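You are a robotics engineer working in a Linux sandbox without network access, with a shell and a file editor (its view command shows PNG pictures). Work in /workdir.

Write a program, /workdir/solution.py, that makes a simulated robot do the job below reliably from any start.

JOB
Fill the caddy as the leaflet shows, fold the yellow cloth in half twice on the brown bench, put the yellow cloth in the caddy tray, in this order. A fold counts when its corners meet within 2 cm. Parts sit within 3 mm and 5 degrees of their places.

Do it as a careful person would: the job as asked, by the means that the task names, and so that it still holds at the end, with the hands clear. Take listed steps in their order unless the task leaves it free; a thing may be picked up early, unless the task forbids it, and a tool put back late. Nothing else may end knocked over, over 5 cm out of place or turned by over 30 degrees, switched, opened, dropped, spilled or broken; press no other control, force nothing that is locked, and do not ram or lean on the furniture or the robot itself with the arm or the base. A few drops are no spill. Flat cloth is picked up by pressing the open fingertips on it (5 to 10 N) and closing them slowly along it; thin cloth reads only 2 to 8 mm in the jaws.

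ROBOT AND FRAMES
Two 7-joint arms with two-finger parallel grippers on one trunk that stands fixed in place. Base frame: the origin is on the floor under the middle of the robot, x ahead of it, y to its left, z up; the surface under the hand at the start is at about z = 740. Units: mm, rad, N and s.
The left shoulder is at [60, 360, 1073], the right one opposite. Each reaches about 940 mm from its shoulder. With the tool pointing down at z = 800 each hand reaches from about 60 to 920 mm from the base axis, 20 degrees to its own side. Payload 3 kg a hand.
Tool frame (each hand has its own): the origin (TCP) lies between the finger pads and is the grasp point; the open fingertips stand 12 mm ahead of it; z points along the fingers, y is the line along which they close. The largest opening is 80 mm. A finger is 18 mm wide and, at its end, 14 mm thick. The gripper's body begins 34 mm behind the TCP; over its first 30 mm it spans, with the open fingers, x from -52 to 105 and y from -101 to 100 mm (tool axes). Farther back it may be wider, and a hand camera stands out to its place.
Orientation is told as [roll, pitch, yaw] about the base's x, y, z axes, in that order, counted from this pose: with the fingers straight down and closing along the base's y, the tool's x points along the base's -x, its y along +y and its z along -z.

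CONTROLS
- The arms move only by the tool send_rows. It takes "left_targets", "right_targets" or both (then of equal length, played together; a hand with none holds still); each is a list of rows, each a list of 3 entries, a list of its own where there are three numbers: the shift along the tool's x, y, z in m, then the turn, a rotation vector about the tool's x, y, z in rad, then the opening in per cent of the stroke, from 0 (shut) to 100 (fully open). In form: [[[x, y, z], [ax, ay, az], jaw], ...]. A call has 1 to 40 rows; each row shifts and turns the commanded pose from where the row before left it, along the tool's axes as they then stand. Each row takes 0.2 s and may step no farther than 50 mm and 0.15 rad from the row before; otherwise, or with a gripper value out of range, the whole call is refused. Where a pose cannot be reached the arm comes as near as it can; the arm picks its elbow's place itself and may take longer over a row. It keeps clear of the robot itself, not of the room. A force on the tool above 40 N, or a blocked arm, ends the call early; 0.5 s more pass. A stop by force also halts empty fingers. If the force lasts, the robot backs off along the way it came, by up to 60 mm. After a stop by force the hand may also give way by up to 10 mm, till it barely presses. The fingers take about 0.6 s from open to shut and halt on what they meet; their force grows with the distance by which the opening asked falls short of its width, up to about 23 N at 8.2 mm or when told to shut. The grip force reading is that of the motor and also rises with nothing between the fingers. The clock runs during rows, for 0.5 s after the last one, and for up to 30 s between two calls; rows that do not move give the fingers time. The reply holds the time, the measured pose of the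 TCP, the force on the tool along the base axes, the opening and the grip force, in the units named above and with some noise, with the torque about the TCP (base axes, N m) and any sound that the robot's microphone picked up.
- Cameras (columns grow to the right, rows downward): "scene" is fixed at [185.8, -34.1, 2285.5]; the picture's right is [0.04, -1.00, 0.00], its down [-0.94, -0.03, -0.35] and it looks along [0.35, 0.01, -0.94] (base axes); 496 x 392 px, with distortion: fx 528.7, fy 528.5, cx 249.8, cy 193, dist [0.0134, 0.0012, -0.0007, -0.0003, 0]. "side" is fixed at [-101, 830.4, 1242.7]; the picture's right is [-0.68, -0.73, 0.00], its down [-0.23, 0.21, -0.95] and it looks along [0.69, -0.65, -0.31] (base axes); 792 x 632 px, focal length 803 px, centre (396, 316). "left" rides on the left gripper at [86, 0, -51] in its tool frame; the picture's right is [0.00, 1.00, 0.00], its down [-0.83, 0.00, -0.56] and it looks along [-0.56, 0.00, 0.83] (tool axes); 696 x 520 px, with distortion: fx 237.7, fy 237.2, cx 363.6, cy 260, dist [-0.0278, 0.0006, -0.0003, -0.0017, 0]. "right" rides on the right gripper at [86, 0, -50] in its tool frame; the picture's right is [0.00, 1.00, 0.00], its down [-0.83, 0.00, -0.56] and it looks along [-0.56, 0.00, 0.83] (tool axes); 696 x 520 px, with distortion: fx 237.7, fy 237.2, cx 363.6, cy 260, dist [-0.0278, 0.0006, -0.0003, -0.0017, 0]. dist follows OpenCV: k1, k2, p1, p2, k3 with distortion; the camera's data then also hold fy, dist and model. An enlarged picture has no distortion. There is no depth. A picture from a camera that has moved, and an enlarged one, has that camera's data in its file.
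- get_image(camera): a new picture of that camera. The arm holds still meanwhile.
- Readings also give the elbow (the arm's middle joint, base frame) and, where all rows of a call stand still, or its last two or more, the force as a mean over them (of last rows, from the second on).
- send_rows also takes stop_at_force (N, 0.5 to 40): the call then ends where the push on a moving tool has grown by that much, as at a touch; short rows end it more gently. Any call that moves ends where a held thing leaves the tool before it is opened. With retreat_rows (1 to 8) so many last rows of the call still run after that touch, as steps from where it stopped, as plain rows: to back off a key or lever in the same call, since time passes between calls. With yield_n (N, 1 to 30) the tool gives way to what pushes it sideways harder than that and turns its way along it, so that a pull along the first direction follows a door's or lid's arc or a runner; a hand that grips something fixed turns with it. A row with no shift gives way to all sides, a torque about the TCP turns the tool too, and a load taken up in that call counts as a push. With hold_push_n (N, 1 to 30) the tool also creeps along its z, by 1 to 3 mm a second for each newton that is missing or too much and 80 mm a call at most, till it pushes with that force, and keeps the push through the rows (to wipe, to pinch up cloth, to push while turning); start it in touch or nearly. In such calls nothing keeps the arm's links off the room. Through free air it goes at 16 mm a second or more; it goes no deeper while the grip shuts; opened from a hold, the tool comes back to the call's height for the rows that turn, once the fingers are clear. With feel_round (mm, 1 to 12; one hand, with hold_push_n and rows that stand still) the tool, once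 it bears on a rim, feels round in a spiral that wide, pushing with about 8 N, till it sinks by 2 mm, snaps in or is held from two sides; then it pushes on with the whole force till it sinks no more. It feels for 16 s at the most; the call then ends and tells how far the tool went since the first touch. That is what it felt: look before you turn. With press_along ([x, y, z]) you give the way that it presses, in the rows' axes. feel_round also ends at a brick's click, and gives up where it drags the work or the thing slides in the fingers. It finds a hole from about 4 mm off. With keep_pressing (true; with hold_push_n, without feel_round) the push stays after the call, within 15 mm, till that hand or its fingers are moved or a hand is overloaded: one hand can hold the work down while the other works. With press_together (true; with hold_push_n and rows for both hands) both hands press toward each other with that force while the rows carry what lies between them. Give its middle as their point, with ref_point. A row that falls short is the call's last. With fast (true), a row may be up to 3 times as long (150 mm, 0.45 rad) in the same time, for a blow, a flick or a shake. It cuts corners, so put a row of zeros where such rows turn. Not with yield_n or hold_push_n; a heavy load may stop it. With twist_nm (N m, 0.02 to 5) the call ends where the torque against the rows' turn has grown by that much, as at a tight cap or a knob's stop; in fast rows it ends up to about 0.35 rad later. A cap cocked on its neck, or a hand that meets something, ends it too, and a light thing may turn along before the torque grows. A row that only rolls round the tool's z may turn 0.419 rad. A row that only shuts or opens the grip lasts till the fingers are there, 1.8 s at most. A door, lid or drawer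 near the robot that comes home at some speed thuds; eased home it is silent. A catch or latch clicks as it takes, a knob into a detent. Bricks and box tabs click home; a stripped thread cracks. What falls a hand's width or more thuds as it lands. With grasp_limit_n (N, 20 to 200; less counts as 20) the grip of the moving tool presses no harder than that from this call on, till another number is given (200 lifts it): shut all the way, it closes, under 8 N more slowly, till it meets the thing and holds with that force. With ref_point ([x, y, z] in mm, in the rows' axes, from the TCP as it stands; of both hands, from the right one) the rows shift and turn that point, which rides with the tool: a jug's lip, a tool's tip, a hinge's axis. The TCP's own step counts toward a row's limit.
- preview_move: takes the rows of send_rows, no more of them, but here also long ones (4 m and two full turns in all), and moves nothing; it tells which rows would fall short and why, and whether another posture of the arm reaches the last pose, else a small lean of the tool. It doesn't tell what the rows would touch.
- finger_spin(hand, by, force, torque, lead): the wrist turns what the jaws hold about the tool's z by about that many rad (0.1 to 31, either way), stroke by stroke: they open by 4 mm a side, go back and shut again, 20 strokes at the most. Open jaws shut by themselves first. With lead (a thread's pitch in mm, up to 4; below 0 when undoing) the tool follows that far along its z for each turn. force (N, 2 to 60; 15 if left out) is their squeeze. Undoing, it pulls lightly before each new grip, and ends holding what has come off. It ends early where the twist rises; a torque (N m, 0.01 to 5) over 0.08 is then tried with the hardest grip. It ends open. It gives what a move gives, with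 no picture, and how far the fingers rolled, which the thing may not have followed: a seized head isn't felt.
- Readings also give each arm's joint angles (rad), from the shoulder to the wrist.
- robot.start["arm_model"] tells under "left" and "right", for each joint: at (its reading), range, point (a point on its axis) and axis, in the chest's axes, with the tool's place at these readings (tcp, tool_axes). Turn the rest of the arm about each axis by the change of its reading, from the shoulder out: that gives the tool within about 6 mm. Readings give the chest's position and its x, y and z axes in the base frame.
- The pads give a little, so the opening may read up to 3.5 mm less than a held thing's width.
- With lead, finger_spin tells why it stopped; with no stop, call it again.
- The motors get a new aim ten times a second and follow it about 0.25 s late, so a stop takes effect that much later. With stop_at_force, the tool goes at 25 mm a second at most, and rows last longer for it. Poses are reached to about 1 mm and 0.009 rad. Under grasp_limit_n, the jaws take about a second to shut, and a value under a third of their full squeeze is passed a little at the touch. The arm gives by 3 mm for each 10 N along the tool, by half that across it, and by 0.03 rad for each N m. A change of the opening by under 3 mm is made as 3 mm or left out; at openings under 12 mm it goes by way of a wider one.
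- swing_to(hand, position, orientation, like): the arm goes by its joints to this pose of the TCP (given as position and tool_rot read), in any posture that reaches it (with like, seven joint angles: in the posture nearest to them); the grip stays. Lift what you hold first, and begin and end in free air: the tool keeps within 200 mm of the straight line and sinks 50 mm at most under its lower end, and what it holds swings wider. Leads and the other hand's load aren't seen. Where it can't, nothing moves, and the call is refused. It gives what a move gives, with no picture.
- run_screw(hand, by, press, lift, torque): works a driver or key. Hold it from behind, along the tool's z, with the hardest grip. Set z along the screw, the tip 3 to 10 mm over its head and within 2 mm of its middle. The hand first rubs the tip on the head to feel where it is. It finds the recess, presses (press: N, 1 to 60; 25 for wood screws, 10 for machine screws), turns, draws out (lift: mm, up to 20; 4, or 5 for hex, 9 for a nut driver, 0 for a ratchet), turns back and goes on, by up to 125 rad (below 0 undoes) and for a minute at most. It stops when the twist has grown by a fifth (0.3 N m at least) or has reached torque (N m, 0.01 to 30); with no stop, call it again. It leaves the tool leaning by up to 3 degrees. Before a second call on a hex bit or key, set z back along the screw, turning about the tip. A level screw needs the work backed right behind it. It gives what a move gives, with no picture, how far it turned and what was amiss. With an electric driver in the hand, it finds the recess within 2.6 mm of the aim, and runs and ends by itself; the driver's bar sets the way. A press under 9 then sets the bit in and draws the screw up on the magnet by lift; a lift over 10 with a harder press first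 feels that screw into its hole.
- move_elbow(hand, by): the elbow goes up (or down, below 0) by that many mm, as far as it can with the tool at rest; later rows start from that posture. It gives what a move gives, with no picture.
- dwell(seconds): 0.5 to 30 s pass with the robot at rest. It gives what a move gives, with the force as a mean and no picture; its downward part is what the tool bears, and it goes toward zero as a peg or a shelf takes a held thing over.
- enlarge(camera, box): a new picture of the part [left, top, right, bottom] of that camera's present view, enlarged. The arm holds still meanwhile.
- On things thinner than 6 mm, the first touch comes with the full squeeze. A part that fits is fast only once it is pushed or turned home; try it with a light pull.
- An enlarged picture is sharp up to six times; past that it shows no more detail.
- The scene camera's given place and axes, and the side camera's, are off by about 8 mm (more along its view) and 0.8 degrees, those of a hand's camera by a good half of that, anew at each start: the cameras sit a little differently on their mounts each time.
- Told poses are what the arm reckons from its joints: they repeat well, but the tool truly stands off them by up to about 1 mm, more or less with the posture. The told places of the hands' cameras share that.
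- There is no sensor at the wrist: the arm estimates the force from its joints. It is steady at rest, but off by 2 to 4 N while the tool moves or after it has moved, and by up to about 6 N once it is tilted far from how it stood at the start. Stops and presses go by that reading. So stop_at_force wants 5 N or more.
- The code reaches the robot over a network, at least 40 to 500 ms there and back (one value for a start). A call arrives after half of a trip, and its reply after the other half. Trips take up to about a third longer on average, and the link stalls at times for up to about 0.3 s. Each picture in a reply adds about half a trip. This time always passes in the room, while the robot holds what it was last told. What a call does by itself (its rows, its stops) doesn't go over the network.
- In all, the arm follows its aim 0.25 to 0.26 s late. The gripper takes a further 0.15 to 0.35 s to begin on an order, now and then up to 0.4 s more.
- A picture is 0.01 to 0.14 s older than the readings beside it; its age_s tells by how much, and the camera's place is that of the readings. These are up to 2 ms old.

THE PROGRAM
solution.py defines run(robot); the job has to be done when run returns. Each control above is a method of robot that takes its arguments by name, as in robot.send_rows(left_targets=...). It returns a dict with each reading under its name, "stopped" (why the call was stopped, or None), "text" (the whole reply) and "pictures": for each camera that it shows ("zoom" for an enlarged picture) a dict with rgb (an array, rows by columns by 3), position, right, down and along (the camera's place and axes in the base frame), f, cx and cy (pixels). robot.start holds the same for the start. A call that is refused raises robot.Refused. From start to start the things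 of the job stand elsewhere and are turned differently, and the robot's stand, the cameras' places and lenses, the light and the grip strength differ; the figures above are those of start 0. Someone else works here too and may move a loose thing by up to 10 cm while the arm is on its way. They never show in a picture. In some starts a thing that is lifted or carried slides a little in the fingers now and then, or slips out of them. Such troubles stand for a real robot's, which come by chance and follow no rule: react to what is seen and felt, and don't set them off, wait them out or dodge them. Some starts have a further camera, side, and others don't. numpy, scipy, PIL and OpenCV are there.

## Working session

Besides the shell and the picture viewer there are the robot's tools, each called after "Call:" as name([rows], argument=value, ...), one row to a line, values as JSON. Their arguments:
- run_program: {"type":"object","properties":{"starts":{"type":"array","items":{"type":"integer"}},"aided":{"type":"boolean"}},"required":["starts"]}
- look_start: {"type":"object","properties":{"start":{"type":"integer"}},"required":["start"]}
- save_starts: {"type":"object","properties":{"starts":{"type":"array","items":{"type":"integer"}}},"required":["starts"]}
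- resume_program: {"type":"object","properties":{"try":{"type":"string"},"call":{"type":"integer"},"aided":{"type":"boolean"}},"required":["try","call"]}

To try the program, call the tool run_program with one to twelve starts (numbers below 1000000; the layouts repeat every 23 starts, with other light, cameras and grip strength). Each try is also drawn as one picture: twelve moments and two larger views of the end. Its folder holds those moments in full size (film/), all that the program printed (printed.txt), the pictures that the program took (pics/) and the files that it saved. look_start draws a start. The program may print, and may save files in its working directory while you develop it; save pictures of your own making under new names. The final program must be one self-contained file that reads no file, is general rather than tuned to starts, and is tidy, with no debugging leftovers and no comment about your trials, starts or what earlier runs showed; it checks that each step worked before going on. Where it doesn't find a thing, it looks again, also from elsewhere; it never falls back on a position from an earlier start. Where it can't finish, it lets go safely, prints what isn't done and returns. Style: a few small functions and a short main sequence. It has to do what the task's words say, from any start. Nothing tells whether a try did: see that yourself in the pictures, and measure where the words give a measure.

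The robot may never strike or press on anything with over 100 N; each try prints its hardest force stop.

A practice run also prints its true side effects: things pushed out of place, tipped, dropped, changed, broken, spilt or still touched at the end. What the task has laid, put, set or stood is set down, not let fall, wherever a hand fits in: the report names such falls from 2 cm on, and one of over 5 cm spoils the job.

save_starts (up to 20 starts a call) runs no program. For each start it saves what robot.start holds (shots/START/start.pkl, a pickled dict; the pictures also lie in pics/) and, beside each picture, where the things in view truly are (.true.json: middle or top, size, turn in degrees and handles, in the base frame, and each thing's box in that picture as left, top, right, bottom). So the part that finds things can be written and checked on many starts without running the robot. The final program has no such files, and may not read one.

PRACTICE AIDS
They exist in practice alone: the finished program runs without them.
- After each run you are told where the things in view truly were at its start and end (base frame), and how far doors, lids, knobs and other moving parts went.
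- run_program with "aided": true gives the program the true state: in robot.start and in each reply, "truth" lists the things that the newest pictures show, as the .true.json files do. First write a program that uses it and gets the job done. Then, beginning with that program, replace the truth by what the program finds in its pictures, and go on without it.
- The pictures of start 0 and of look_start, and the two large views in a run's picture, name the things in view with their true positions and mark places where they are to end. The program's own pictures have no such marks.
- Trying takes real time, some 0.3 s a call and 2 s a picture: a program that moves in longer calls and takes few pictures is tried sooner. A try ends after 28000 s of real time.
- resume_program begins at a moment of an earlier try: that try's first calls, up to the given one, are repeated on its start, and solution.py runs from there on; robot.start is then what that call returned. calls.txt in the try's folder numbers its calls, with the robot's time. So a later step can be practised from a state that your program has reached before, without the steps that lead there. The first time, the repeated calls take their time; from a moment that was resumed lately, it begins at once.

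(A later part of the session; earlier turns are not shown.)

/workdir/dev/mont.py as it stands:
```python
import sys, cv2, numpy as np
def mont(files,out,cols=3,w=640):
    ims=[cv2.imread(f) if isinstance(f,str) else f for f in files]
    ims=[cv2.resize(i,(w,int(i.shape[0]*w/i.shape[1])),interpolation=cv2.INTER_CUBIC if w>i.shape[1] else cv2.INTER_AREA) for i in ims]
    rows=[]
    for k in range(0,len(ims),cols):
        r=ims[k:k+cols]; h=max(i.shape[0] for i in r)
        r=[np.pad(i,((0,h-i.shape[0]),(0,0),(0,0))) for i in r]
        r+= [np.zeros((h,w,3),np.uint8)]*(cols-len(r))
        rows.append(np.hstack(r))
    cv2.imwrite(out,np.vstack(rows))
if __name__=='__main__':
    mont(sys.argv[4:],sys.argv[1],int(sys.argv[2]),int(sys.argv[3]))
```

Call:
run_program(starts=[139,140,141,142,143,144,145,147,148,149,151,156])

```text
start 139: the program ran to its end; ended at 865 s after 456 calls; force stops 0; side effects: none; picture: runs/088_start139/film.png
truly, at the start (base frame, mm): door oil bottle middle [587.0, 335.0, 790.0], turned 36.0 degrees; round wax brush middle [849.0, 415.0, 800.0], turned -83.0 degrees; touch-up pen middle [739.0, 313.0, 796.0], turned -101.0 degrees; small wax tin middle [785.0, 642.0, 761.0], turned 128.0 degrees; filler stick middle [945.0, 463.0, 779.0], turned -108.0 degrees; lock graphite puffer middle [665.0, 331.0, 788.0], turned -121.0 degrees; yellow cloth middle [746.0, 227.0, 760.0], its own corners [[691.0, 232.0, 741.0], [744.0, 120.0, 741.0], [753.0, 212.0, 796.0], [802.0, 356.0, 741.0]], 25% lying open; brown bench top [871.0, 150.0, 740.0], turned -90.0 degrees; caddy tray top [790.0, -170.0, 748.0], turned -90.0 degrees; plywood caddy middle [730.0, -170.0, 762.0], turned -90.0 degrees
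truly, at the end (base frame, mm): door oil bottle middle [653.0, -131.0, 798.0], turned 0.0 degrees; round wax brush middle [655.0, -210.0, 808.0], turned -140.0 degrees; touch-up pen middle [654.0, -274.0, 804.0], turned -94.0 degrees; small wax tin middle [595.0, -86.0, 769.0], turned 66.0 degrees; filler stick middle [593.0, -175.0, 787.0], turned -167.0 degrees; lock graphite puffer middle [592.0, -256.0, 796.0], turned -173.0 degrees; yellow cloth middle [790.0, -180.0, 752.0], its own corners [[862.0, -258.0, 750.0], [859.0, -259.0, 749.0], [858.0, -257.0, 761.0], [862.0, -255.0, 752.0]], 27% lying open; brown bench top [871.0, 150.0, 740.0], turned -90.0 degrees; caddy tray top [790.0, -170.0, 748.0], turned -90.0 degrees

start 140: the program ran to its end; ended at 870 s after 453 calls; force stops 0; side effects: none; picture: runs/088_start140/film.png
truly, at the start (base frame, mm): door oil bottle middle [534.0, 279.0, 790.0], turned 48.0 degrees; round wax brush middle [727.0, 312.0, 800.0], turned -78.0 degrees; touch-up pen middle [812.0, 197.0, 796.0], turned -81.0 degrees; small wax tin middle [662.0, 412.0, 761.0], turned -42.0 degrees; filler stick middle [637.0, 186.0, 779.0], turned 105.0 degrees; lock graphite puffer middle [586.0, 180.0, 788.0], turned -64.0 degrees; yellow cloth middle [802.0, -29.0, 761.0], its own corners [[760.0, -23.0, 741.0], [789.0, -143.0, 741.0], [790.0, -53.0, 796.0], [819.0, 107.0, 741.0]], 22% lying open; brown bench top [871.0, -50.0, 740.0], turned -90.0 degrees; caddy tray top [790.0, -370.0, 748.0], turned -90.0 degrees; plywood caddy middle [730.0, -370.0, 762.0], turned -90.0 degrees
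truly, at the end (base frame, mm): door oil bottle middle [653.0, -330.0, 798.0], turned -8.0 degrees; round wax brush middle [655.0, -410.0, 808.0], turned -82.0 degrees; touch-up pen middle [655.0, -474.0, 804.0], turned -52.0 degrees; small wax tin middle [595.0, -286.0, 769.0], turned -98.0 degrees; filler stick middle [592.0, -375.0, 787.0], turned 65.0 degrees; lock graphite puffer middle [591.0, -455.0, 796.0], turned -84.0 degrees; yellow cloth middle [798.0, -376.0, 754.0], its own corners [[866.0, -450.0, 750.0], [863.0, -451.0, 752.0], [859.0, -453.0, 757.0], [863.0, -451.0, 749.0]], 23% lying open; brown bench top [871.0, -50.0, 740.0], turned -90.0 degrees; caddy tray top [790.0, -370.0, 748.0], turned -90.0 degrees; plywood caddy middle [730.0, -370.0, 762.0], turned -90.0 degrees

start 141: the program ran to its end; ended at 762 s after 432 calls; force stops 0; side effects: none; picture: runs/088_start141/film.png
truly, at the start (base frame, mm): door oil bottle middle [695.0, 53.0, 790.0], turned -146.0 degrees; round wax brush middle [807.0, 117.0, 800.0], turned -95.0 degrees; touch-up pen middle [716.0, 190.0, 796.0], turned -69.0 degrees; small wax tin middle [614.0, 143.0, 761.0], turned -130.0 degrees; filler stick middle [587.0, 46.0, 779.0], turned 30.0 degrees; lock graphite puffer middle [621.0, 292.0, 788.0], turned -128.0 degrees; yellow cloth middle [761.0, -119.0, 761.0], its own corners [[713.0, -96.0, 741.0], [705.0, -219.0, 743.0], [727.0, -140.0, 796.0], [818.0, 14.0, 741.0]], 23% lying open; brown bench top [871.0, -150.0, 740.0], turned -90.0 degrees; caddy tray top [790.0, -470.0, 748.0], turned -90.0 degrees; plywood caddy middle [730.0, -470.0, 762.0], turned -90.0 degrees
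truly, at the end (base frame, mm): door oil bottle middle [653.0, -431.0, 798.0], turned 178.0 degrees; round wax brush middle [656.0, -510.0, 808.0], turned -30.0 degrees; touch-up pen middle [656.0, -573.0, 804.0], turned -144.0 degrees; small wax tin middle [595.0, -386.0, 769.0], turned 166.0 degrees; filler stick middle [592.0, -475.0, 787.0], turned -13.0 degrees; lock graphite puffer middle [591.0, -556.0, 796.0], turned -97.0 degrees; yellow cloth middle [798.0, -477.0, 755.0], its own corners [[864.0, -553.0, 750.0], [862.0, -549.0, 752.0], [860.0, -549.0, 754.0], [857.0, -558.0, 749.0]], 24% lying open; brown bench top [871.0, -150.0, 740.0], turned -90.0 degrees; caddy tray top [790.0, -470.0, 748.0], turned -90.0 degrees; plywood caddy middle [730.0, -470.0, 762.0], turned -90.0 degrees
Trying again: the right hand did not get there: stopped in row 25 (right hand): the held thing left the tool; the commanded pose is now the measured one
Trying again: the right hand did not get there: stopped in row 27 (right hand): the held thing left the tool; the commanded pose is now the measured one
Trying again: the right hand did not get there: None

start 142: the program ran to its end; ended at 898 s after 434 calls; force stops 1, the hardest at 40 N; side effects: none; picture: runs/088_start142/film.png
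truly, at the start (base frame, mm): door oil bottle middle [818.0, 129.0, 790.0], turned -75.0 degrees; round wax brush middle [642.0, 116.0, 800.0], turned -86.0 degrees; touch-up pen middle [749.0, 143.0, 796.0], turned -54.0 degrees; small wax tin middle [611.0, 218.0, 761.0], turned 141.0 degrees; filler stick middle [743.0, 325.0, 779.0], turned -95.0 degrees; lock graphite puffer middle [569.0, 46.0, 788.0], turned -174.0 degrees; yellow cloth middle [791.0, -99.0, 764.0], its own corners [[745.0, -98.0, 741.0], [783.0, -204.0, 741.0], [739.0, -134.0, 790.0], [820.0, 52.0, 758.0]], 21% lying open; brown bench top [871.0, -150.0, 740.0], turned -90.0 degrees; caddy tray top [790.0, -470.0, 748.0], turned -90.0 degrees; plywood caddy middle [730.0, -470.0, 762.0], turned -90.0 degrees
truly, at the end (base frame, mm): door oil bottle middle [653.0, -430.0, 798.0], turned -88.0 degrees; round wax brush middle [655.0, -511.0, 808.0], turned -180.0 degrees; touch-up pen middle [655.0, -573.0, 804.0], turned -20.0 degrees; small wax tin middle [595.0, -385.0, 769.0], turned 72.0 degrees; filler stick middle [593.0, -474.0, 787.0], turned -164.0 degrees; lock graphite puffer middle [591.0, -556.0, 796.0], turned -173.0 degrees; yellow cloth middle [795.0, -477.0, 752.0], its own corners [[868.0, -554.0, 751.0], [866.0, -554.0, 749.0], [866.0, -550.0, 754.0], [870.0, -550.0, 752.0]], 28% lying open; brown bench top [871.0, -150.0, 740.0], turned -90.0 degrees; caddy tray top [790.0, -470.0, 748.0], turned -90.0 degrees; plywood caddy middle [730.0, -470.0, 762.0], turned -90.0 degrees
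Trying again: the cloth slipped out
Trying again: the cloth slipped out

start 143: the program ran to its end; ended at 698 s after 402 calls; force stops 0; side effects: none; picture: runs/088_start143/film.png
truly, at the start (base frame, mm): door oil bottle middle [827.0, 321.0, 790.0], turned 24.0 degrees; round wax brush middle [752.0, 149.0, 800.0], turned -89.0 degrees; touch-up pen middle [706.0, 103.0, 796.0], turned -119.0 degrees; small wax tin middle [887.0, 171.0, 761.0], turned 95.0 degrees; filler stick middle [674.0, -3.0, 779.0], turned 170.0 degrees; lock graphite puffer middle [660.0, 357.0, 788.0], turned -116.0 degrees; yellow cloth middle [824.0, -109.0, 764.0], its own corners [[766.0, -104.0, 743.0], [788.0, -231.0, 741.0], [801.0, -137.0, 808.0], [848.0, 11.0, 741.0]], 21% lying open; brown bench top [871.0, -150.0, 740.0], turned -90.0 degrees; caddy tray top [790.0, -470.0, 748.0], turned -90.0 degrees; plywood caddy middle [730.0, -470.0, 762.0], turned -90.0 degrees
truly, at the end (base frame, mm): door oil bottle middle [653.0, -429.0, 798.0], turned -34.0 degrees; round wax brush middle [655.0, -510.0, 808.0], turned 143.0 degrees; touch-up pen middle [655.0, -574.0, 804.0], turned 45.0 degrees; small wax tin middle [595.0, -385.0, 769.0], turned 81.0 degrees; filler stick middle [592.0, -474.0, 787.0], turned 138.0 degrees; lock graphite puffer middle [591.0, -556.0, 796.0], turned -145.0 degrees; yellow cloth middle [791.0, -476.0, 752.0], its own corners [[856.0, -559.0, 759.0], [853.0, -556.0, 762.0], [852.0, -560.0, 749.0], [855.0, -560.0, 750.0]], 26% lying open; brown bench top [871.0, -150.0, 740.0], turned -90.0 degrees; caddy tray top [790.0, -470.0, 748.0], turned -90.0 degrees; plywood caddy middle [730.0, -470.0, 762.0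], turned -90.0 degrees
Trying again: the left hand did not get there: stopped in row 10 (left hand): the held thing left the tool; the commanded pose is now the measured one

start 144: the program ran to its end; ended at 1376 s after 594 calls; force stops 0; side effects: none; picture: runs/088_start144/film.png
truly, at the start (base frame, mm): door oil bottle middle [808.0, 163.0, 790.0], turned -175.0 degrees; round wax brush middle [721.0, 268.0, 800.0], turned -99.0 degrees; touch-up pen middle [743.0, 44.0, 796.0], turned -94.0 degrees; small wax tin middle [600.0, 220.0, 761.0], turned 156.0 degrees; filler stick middle [685.0, 214.0, 779.0], turned -136.0 degrees; lock graphite puffer middle [667.0, 14.0, 788.0], turned -152.0 degrees; yellow cloth middle [734.0, -77.0, 762.0], its own corners [[687.0, -63.0, 741.0], [690.0, -175.0, 757.0], [680.0, -64.0, 783.0], [820.0, 46.0, 741.0]], 21% lying open; brown bench top [871.0, -150.0, 740.0], turned -90.0 degrees; caddy tray top [790.0, -470.0, 748.0], turned -90.0 degrees; plywood caddy middle [730.0, -470.0, 762.0], turned -90.0 degrees
truly, at the end (base frame, mm): door oil bottle middle [653.0, -431.0, 798.0], turned 129.0 degrees; round wax brush middle [655.0, -510.0, 808.0], turned 119.0 degrees; touch-up pen middle [655.0, -573.0, 804.0], turned -75.0 degrees; small wax tin middle [595.0, -385.0, 769.0], turned 107.0 degrees; filler stick middle [592.0, -474.0, 787.0], turned 179.0 degrees; lock graphite puffer middle [591.0, -556.0, 796.0], turned -153.0 degrees; yellow cloth middle [794.0, -480.0, 755.0], its own corners [[859.0, -558.0, 749.0], [859.0, -547.0, 756.0], [859.0, -552.0, 756.0], [864.0, -553.0, 749.0]], 23% lying open; brown bench top [871.0, -150.0, 740.0], turned -90.0 degrees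; caddy tray top [790.0, -470.0, 748.0], turned -90.0 degrees; plywood caddy middle [730.0, -470.0, 762.0], turned -90.0 degrees
Trying again: the pinch did not take

start 145: the program ran to its end; ended at 707 s after 357 calls; force stops 0; side effects: none; picture: runs/088_start145/film.png
truly, at the start (base frame, mm): door oil bottle middle [708.0, 240.0, 790.0], turned -61.0 degrees; round wax brush middle [823.0, 245.0, 800.0], turned -53.0 degrees; touch-up pen middle [794.0, 165.0, 796.0], turned -64.0 degrees; small wax tin middle [932.0, 228.0, 761.0], turned 172.0 degrees; filler stick middle [565.0, 263.0, 779.0], turned -127.0 degrees; lock graphite puffer middle [663.0, 86.0, 788.0], turned 143.0 degrees; yellow cloth middle [796.0, -79.0, 766.0], its own corners [[746.0, -61.0, 747.0], [756.0, -186.0, 741.0], [731.0, -101.0, 759.0], [780.0, 45.0, 741.0]], 20% lying open; brown bench top [871.0, -150.0, 740.0], turned -90.0 degrees; caddy tray top [790.0, -470.0, 748.0], turned -90.0 degrees; plywood caddy middle [730.0, -470.0, 762.0], turned -90.0 degrees
truly, at the end (base frame, mm): door oil bottle middle [652.0, -431.0, 798.0], turned -111.0 degrees; round wax brush middle [656.0, -509.0, 808.0], turned 159.0 degrees; touch-up pen middle [655.0, -573.0, 804.0], turned -163.0 degrees; small wax tin middle [596.0, -385.0, 769.0], turned 94.0 degrees; filler stick middle [592.0, -474.0, 787.0], turned -180.0 degrees; lock graphite puffer middle [591.0, -556.0, 796.0], turned 137.0 degrees; yellow cloth middle [796.0, -472.0, 752.0], its own corners [[859.0, -556.0, 750.0], [861.0, -551.0, 751.0], [859.0, -550.0, 753.0], [853.0, -559.0, 749.0]], 27% lying open; brown bench top [871.0, -150.0, 740.0], turned -90.0 degrees; caddy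 tray top [790.0, -470.0, 748.0], turned -90.0 degrees; plywood caddy middle [730.0, -470.0, 762.0], turned -90.0 degrees

start 147: the program ran to its end; ended at 905 s after 475 calls; force stops 0; side effects: none; picture: runs/088_start147/film.png
truly, at the start (base frame, mm): door oil bottle middle [800.0, 435.0, 790.0], turned 40.0 degrees; round wax brush middle [848.0, 355.0, 800.0], turned -79.0 degrees; touch-up pen middle [748.0, 219.0, 796.0], turned -56.0 degrees; small wax tin middle [639.0, 415.0, 761.0], turned -4.0 degrees; filler stick middle [636.0, 116.0, 779.0], turned 147.0 degrees; lock graphite puffer middle [625.0, 224.0, 788.0], turned -115.0 degrees; yellow cloth middle [830.0, 56.0, 766.0], its own corners [[778.0, 51.0, 743.0], [857.0, -56.0, 741.0], [784.0, -4.0, 782.0], [820.0, 205.0, 762.0]], 21% lying open; brown bench top [871.0, -50.0, 740.0], turned -90.0 degrees; caddy tray top [790.0, -370.0, 748.0], turned -90.0 degrees; plywood caddy middle [730.0, -370.0, 762.0], turned -90.0 degrees
truly, at the end (base frame, mm): door oil bottle middle [654.0, -330.0, 798.0], turned -45.0 degrees; round wax brush middle [655.0, -410.0, 808.0], turned 168.0 degrees; touch-up pen middle [655.0, -473.0, 804.0], turned -20.0 degrees; small wax tin middle [596.0, -286.0, 769.0], turned -60.0 degrees; filler stick middle [592.0, -375.0, 787.0], turned 106.0 degrees; lock graphite puffer middle [592.0, -456.0, 796.0], turned -129.0 degrees; yellow cloth middle [792.0, -371.0, 752.0], its own corners [[861.0, -451.0, 751.0], [864.0, -445.0, 751.0], [860.0, -445.0, 753.0], [857.0, -449.0, 749.0]], 27% lying open; brown bench top [871.0, -50.0, 740.0], turned -90.0 degrees; caddy tray top [790.0, -370.0, 748.0], turned -90.0 degrees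; plywood caddy middle [730.0, -370.0, 762.0], turned -90.0 degrees
Trying again: the right hand did not get there: stopped in row 9 (right hand): the held thing left the tool; the commanded pose is now the measured one
Trying again: the right hand did not get there: stopped in row 5 (right hand): the held thing left the tool; the commanded pose is now the measured one

start 148: the program ran to its end; ended at 739 s after 371 calls; force stops 0; side effects: none; picture: runs/088_start148/film.png
truly, at the start (base frame, mm): door oil bottle middle [860.0, 296.0, 790.0], turned -79.0 degrees; round wax brush middle [828.0, 482.0, 800.0], turned -83.0 degrees; touch-up pen middle [699.0, 321.0, 796.0], turned -125.0 degrees; small wax tin middle [603.0, 159.0, 761.0], turned 138.0 degrees; filler stick middle [566.0, 338.0, 779.0], turned 38.0 degrees; lock graphite puffer middle [587.0, 279.0, 788.0], turned -166.0 degrees; yellow cloth middle [806.0, 116.0, 770.0], its own corners [[770.0, 97.0, 741.0], [803.0, 0.0, 741.0], [756.0, 78.0, 783.0], [797.0, 247.0, 741.0]], 19% lying open; brown bench top [871.0, 50.0, 740.0], turned -90.0 degrees; caddy tray top [790.0, -270.0, 748.0], turned -90.0 degrees; plywood caddy middle [730.0, -270.0, 762.0], turned -90.0 degrees
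truly, at the end (base frame, mm): door oil bottle middle [653.0, -229.0, 798.0], turned -140.0 degrees; round wax brush middle [656.0, -310.0, 808.0], turned -99.0 degrees; touch-up pen middle [655.0, -373.0, 804.0], turned -105.0 degrees; small wax tin middle [595.0, -185.0, 769.0], turned 134.0 degrees; filler stick middle [592.0, -276.0, 787.0], turned 81.0 degrees; lock graphite puffer middle [592.0, -355.0, 796.0], turned 164.0 degrees; yellow cloth middle [792.0, -279.0, 752.0], its own corners [[861.0, -354.0, 749.0], [857.0, -353.0, 756.0], [863.0, -355.0, 753.0], [865.0, -357.0, 751.0]], 26% lying open; brown bench top [871.0, 50.0, 740.0], turned -90.0 degrees; caddy tray top [790.0, -270.0, 748.0], turned -90.0 degrees

start 149: the program ran to its end; ended at 816 s after 440 calls; force stops 0; side effects: none; picture: runs/088_start149/film.png
truly, at the start (base frame, mm): door oil bottle middle [671.0, 570.0, 790.0], turned -112.0 degrees; round wax brush middle [740.0, 459.0, 800.0], turned -117.0 degrees; touch-up pen middle [815.0, 274.0, 796.0], turned -76.0 degrees; small wax tin middle [756.0, 542.0, 761.0], turned 43.0 degrees; filler stick middle [604.0, 452.0, 779.0], turned 12.0 degrees; lock graphite puffer middle [752.0, 323.0, 788.0], turned 53.0 degrees; yellow cloth middle [826.0, 71.0, 761.0], its own corners [[770.0, 47.0, 744.0], [864.0, -26.0, 762.0], [808.0, 36.0, 800.0], [810.0, 220.0, 741.0]], 22% lying open; brown bench top [871.0, 50.0, 740.0], turned -90.0 degrees; caddy tray top [790.0, -270.0, 748.0], turned -90.0 degrees; plywood caddy middle [730.0, -270.0, 762.0], turned -90.0 degrees
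truly, at the end (base frame, mm): door oil bottle middle [651.0, -230.0, 798.0], turned -156.0 degrees; round wax brush middle [653.0, -311.0, 808.0], turned -133.0 degrees; touch-up pen middle [654.0, -373.0, 804.0], turned -63.0 degrees; small wax tin middle [591.0, -186.0, 769.0], turned -3.0 degrees; filler stick middle [590.0, -276.0, 787.0], turned 3.0 degrees; lock graphite puffer middle [589.0, -357.0, 796.0], turned 14.0 degrees; yellow cloth middle [794.0, -279.0, 754.0], its own corners [[858.0, -352.0, 754.0], [858.0, -356.0, 749.0], [863.0, -355.0, 750.0], [862.0, -352.0, 752.0]], 23% lying open; brown bench top [871.0, 50.0, 740.0], turned -90.0 degrees; caddy tray top [787.0, -269.0, 748.0], turned -90.0 degrees

start 151: the program ran to its end; ended at 896 s after 434 calls; force stops 0; side effects: none; picture: runs/088_start151/film.png
truly, at the start (base frame, mm): door oil bottle middle [816.0, 440.0, 790.0], turned 172.0 degrees; round wax brush middle [861.0, 507.0, 800.0], turned -51.0 degrees; touch-up pen middle [744.0, 390.0, 796.0], turned -126.0 degrees; small wax tin middle [565.0, 453.0, 761.0], turned -119.0 degrees; filler stick middle [720.0, 521.0, 779.0], turned 25.0 degrees; lock graphite puffer middle [674.0, 582.0, 788.0], turned -133.0 degrees; yellow cloth middle [722.0, 199.0, 766.0], its own corners [[676.0, 191.0, 747.0], [703.0, 76.0, 741.0], [670.0, 160.0, 741.0], [735.0, 334.0, 741.0]], 18% lying open; brown bench top [871.0, 150.0, 740.0], turned -90.0 degrees; caddy tray top [790.0, -170.0, 748.0], turned -90.0 degrees; plywood caddy middle [730.0, -170.0, 762.0], turned -90.0 degrees
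truly, at the end (base frame, mm): door oil bottle middle [654.0, -130.0, 798.0], turned 136.0 degrees; round wax brush middle [656.0, -210.0, 808.0], turned -115.0 degrees; touch-up pen middle [655.0, -274.0, 804.0], turned -127.0 degrees; small wax tin middle [596.0, -85.0, 769.0], turned -171.0 degrees; filler stick middle [593.0, -175.0, 787.0], turned -54.0 degrees; lock graphite puffer middle [592.0, -255.0, 796.0], turned 164.0 degrees; yellow cloth middle [790.0, -173.0, 752.0], its own corners [[859.0, -250.0, 758.0], [859.0, -248.0, 759.0], [857.0, -252.0, 749.0], [858.0, -251.0, 750.0]], 27% lying open; brown bench top [871.0, 150.0, 740.0], turned -90.0 degrees; caddy tray top [790.0, -170.0, 748.0], turned -90.0 degrees
Trying again: the right hand did not get there: stopped in row 4 (right hand): the held thing left the tool; the commanded pose is now the measured one
Trying again: the pinch did not take

start 156: the program ran to its end; ended at 692 s after 409 calls; force stops 0; side effects: none; picture: runs/088_start156/film.png
truly, at the start (base frame, mm): door oil bottle middle [765.0, 155.0, 790.0], turned -111.0 degrees; round wax brush middle [778.0, 39.0, 800.0], turned -121.0 degrees; touch-up pen middle [684.0, -129.0, 796.0], turned -83.0 degrees; small wax tin middle [774.0, -84.0, 761.0], turned -4.0 degrees; filler stick middle [615.0, -69.0, 779.0], turned 54.0 degrees; lock graphite puffer middle [854.0, 17.0, 788.0], turned 108.0 degrees; yellow cloth middle [747.0, -298.0, 766.0], its own corners [[696.0, -299.0, 743.0], [745.0, -418.0, 741.0], [705.0, -345.0, 800.0], [769.0, -152.0, 741.0]], 20% lying open; brown bench top [871.0, -350.0, 740.0], turned -90.0 degrees; caddy tray top [790.0, -670.0, 748.0], turned -90.0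 degrees
truly, at the end (base frame, mm): door oil bottle middle [654.0, -630.0, 798.0], turned 167.0 degrees; round wax brush middle [655.0, -710.0, 808.0], turned 159.0 degrees; touch-up pen middle [656.0, -774.0, 804.0], turned -162.0 degrees; small wax tin middle [595.0, -585.0, 769.0], turned -58.0 degrees; filler stick middle [592.0, -675.0, 787.0], turned 25.0 degrees; lock graphite puffer middle [591.0, -756.0, 796.0], turned 93.0 degrees; yellow cloth middle [796.0, -673.0, 752.0], its own corners [[848.0, -758.0, 756.0], [853.0, -760.0, 753.0], [856.0, -759.0, 752.0], [856.0, -759.0, 749.0]], 27% lying open; brown bench top [871.0, -350.0, 740.0], turned -90.0 degrees; caddy tray top [790.0, -670.0, 748.0], turned -90.0 degrees; plywood caddy middle [730.0, -670.0, 762.0], turned -90.0 degrees
Trying again: the right hand did not get there: stopped in row 31 (right hand): the held thing left the tool; the commanded pose is now the measured one
Trying again: the right hand did not get there: stopped in row 5 (right hand): the held thing left the tool; the commanded pose is now the measured one
Trying again: the right hand did not get there: stopped in row 21 (right hand): the held thing left the tool; the commanded pose is now the measured one
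```

```bash
cd /workdir && python dev/v1.py 088; cat dev/v1.py; ls runs/088_start149; ls runs/088_start149/pics | wc -l
```

```text
import sys,glob,cv2,os
sys.path.insert(0,'/workdir/dev')
from mont import mont
import json,numpy as np
ims=[]
for r in sorted(glob.glob(f'/workdir/runs/{sys.argv[1]}_*')):
    best=None
    for f in sorted(glob.glob(r+'/pics/*_zoom.json')):
        p=json.load(open(f))
        if abs(p['position'][2]-1051)<40 and p['along'][0]<-0.5 and p['position'][0]>800: best=f
    if best:
        im=cv2.imread(best[:-4]+'png'); cv2.putText(im,r.split('/')[-1],(5,22),0,.8,(0,0,255),2); ims.append(im)
mont(ims,'/workdir/dev/m.png',4,440)
calls.txt
film
film.png
pics
printed.txt
solution.py
254
```

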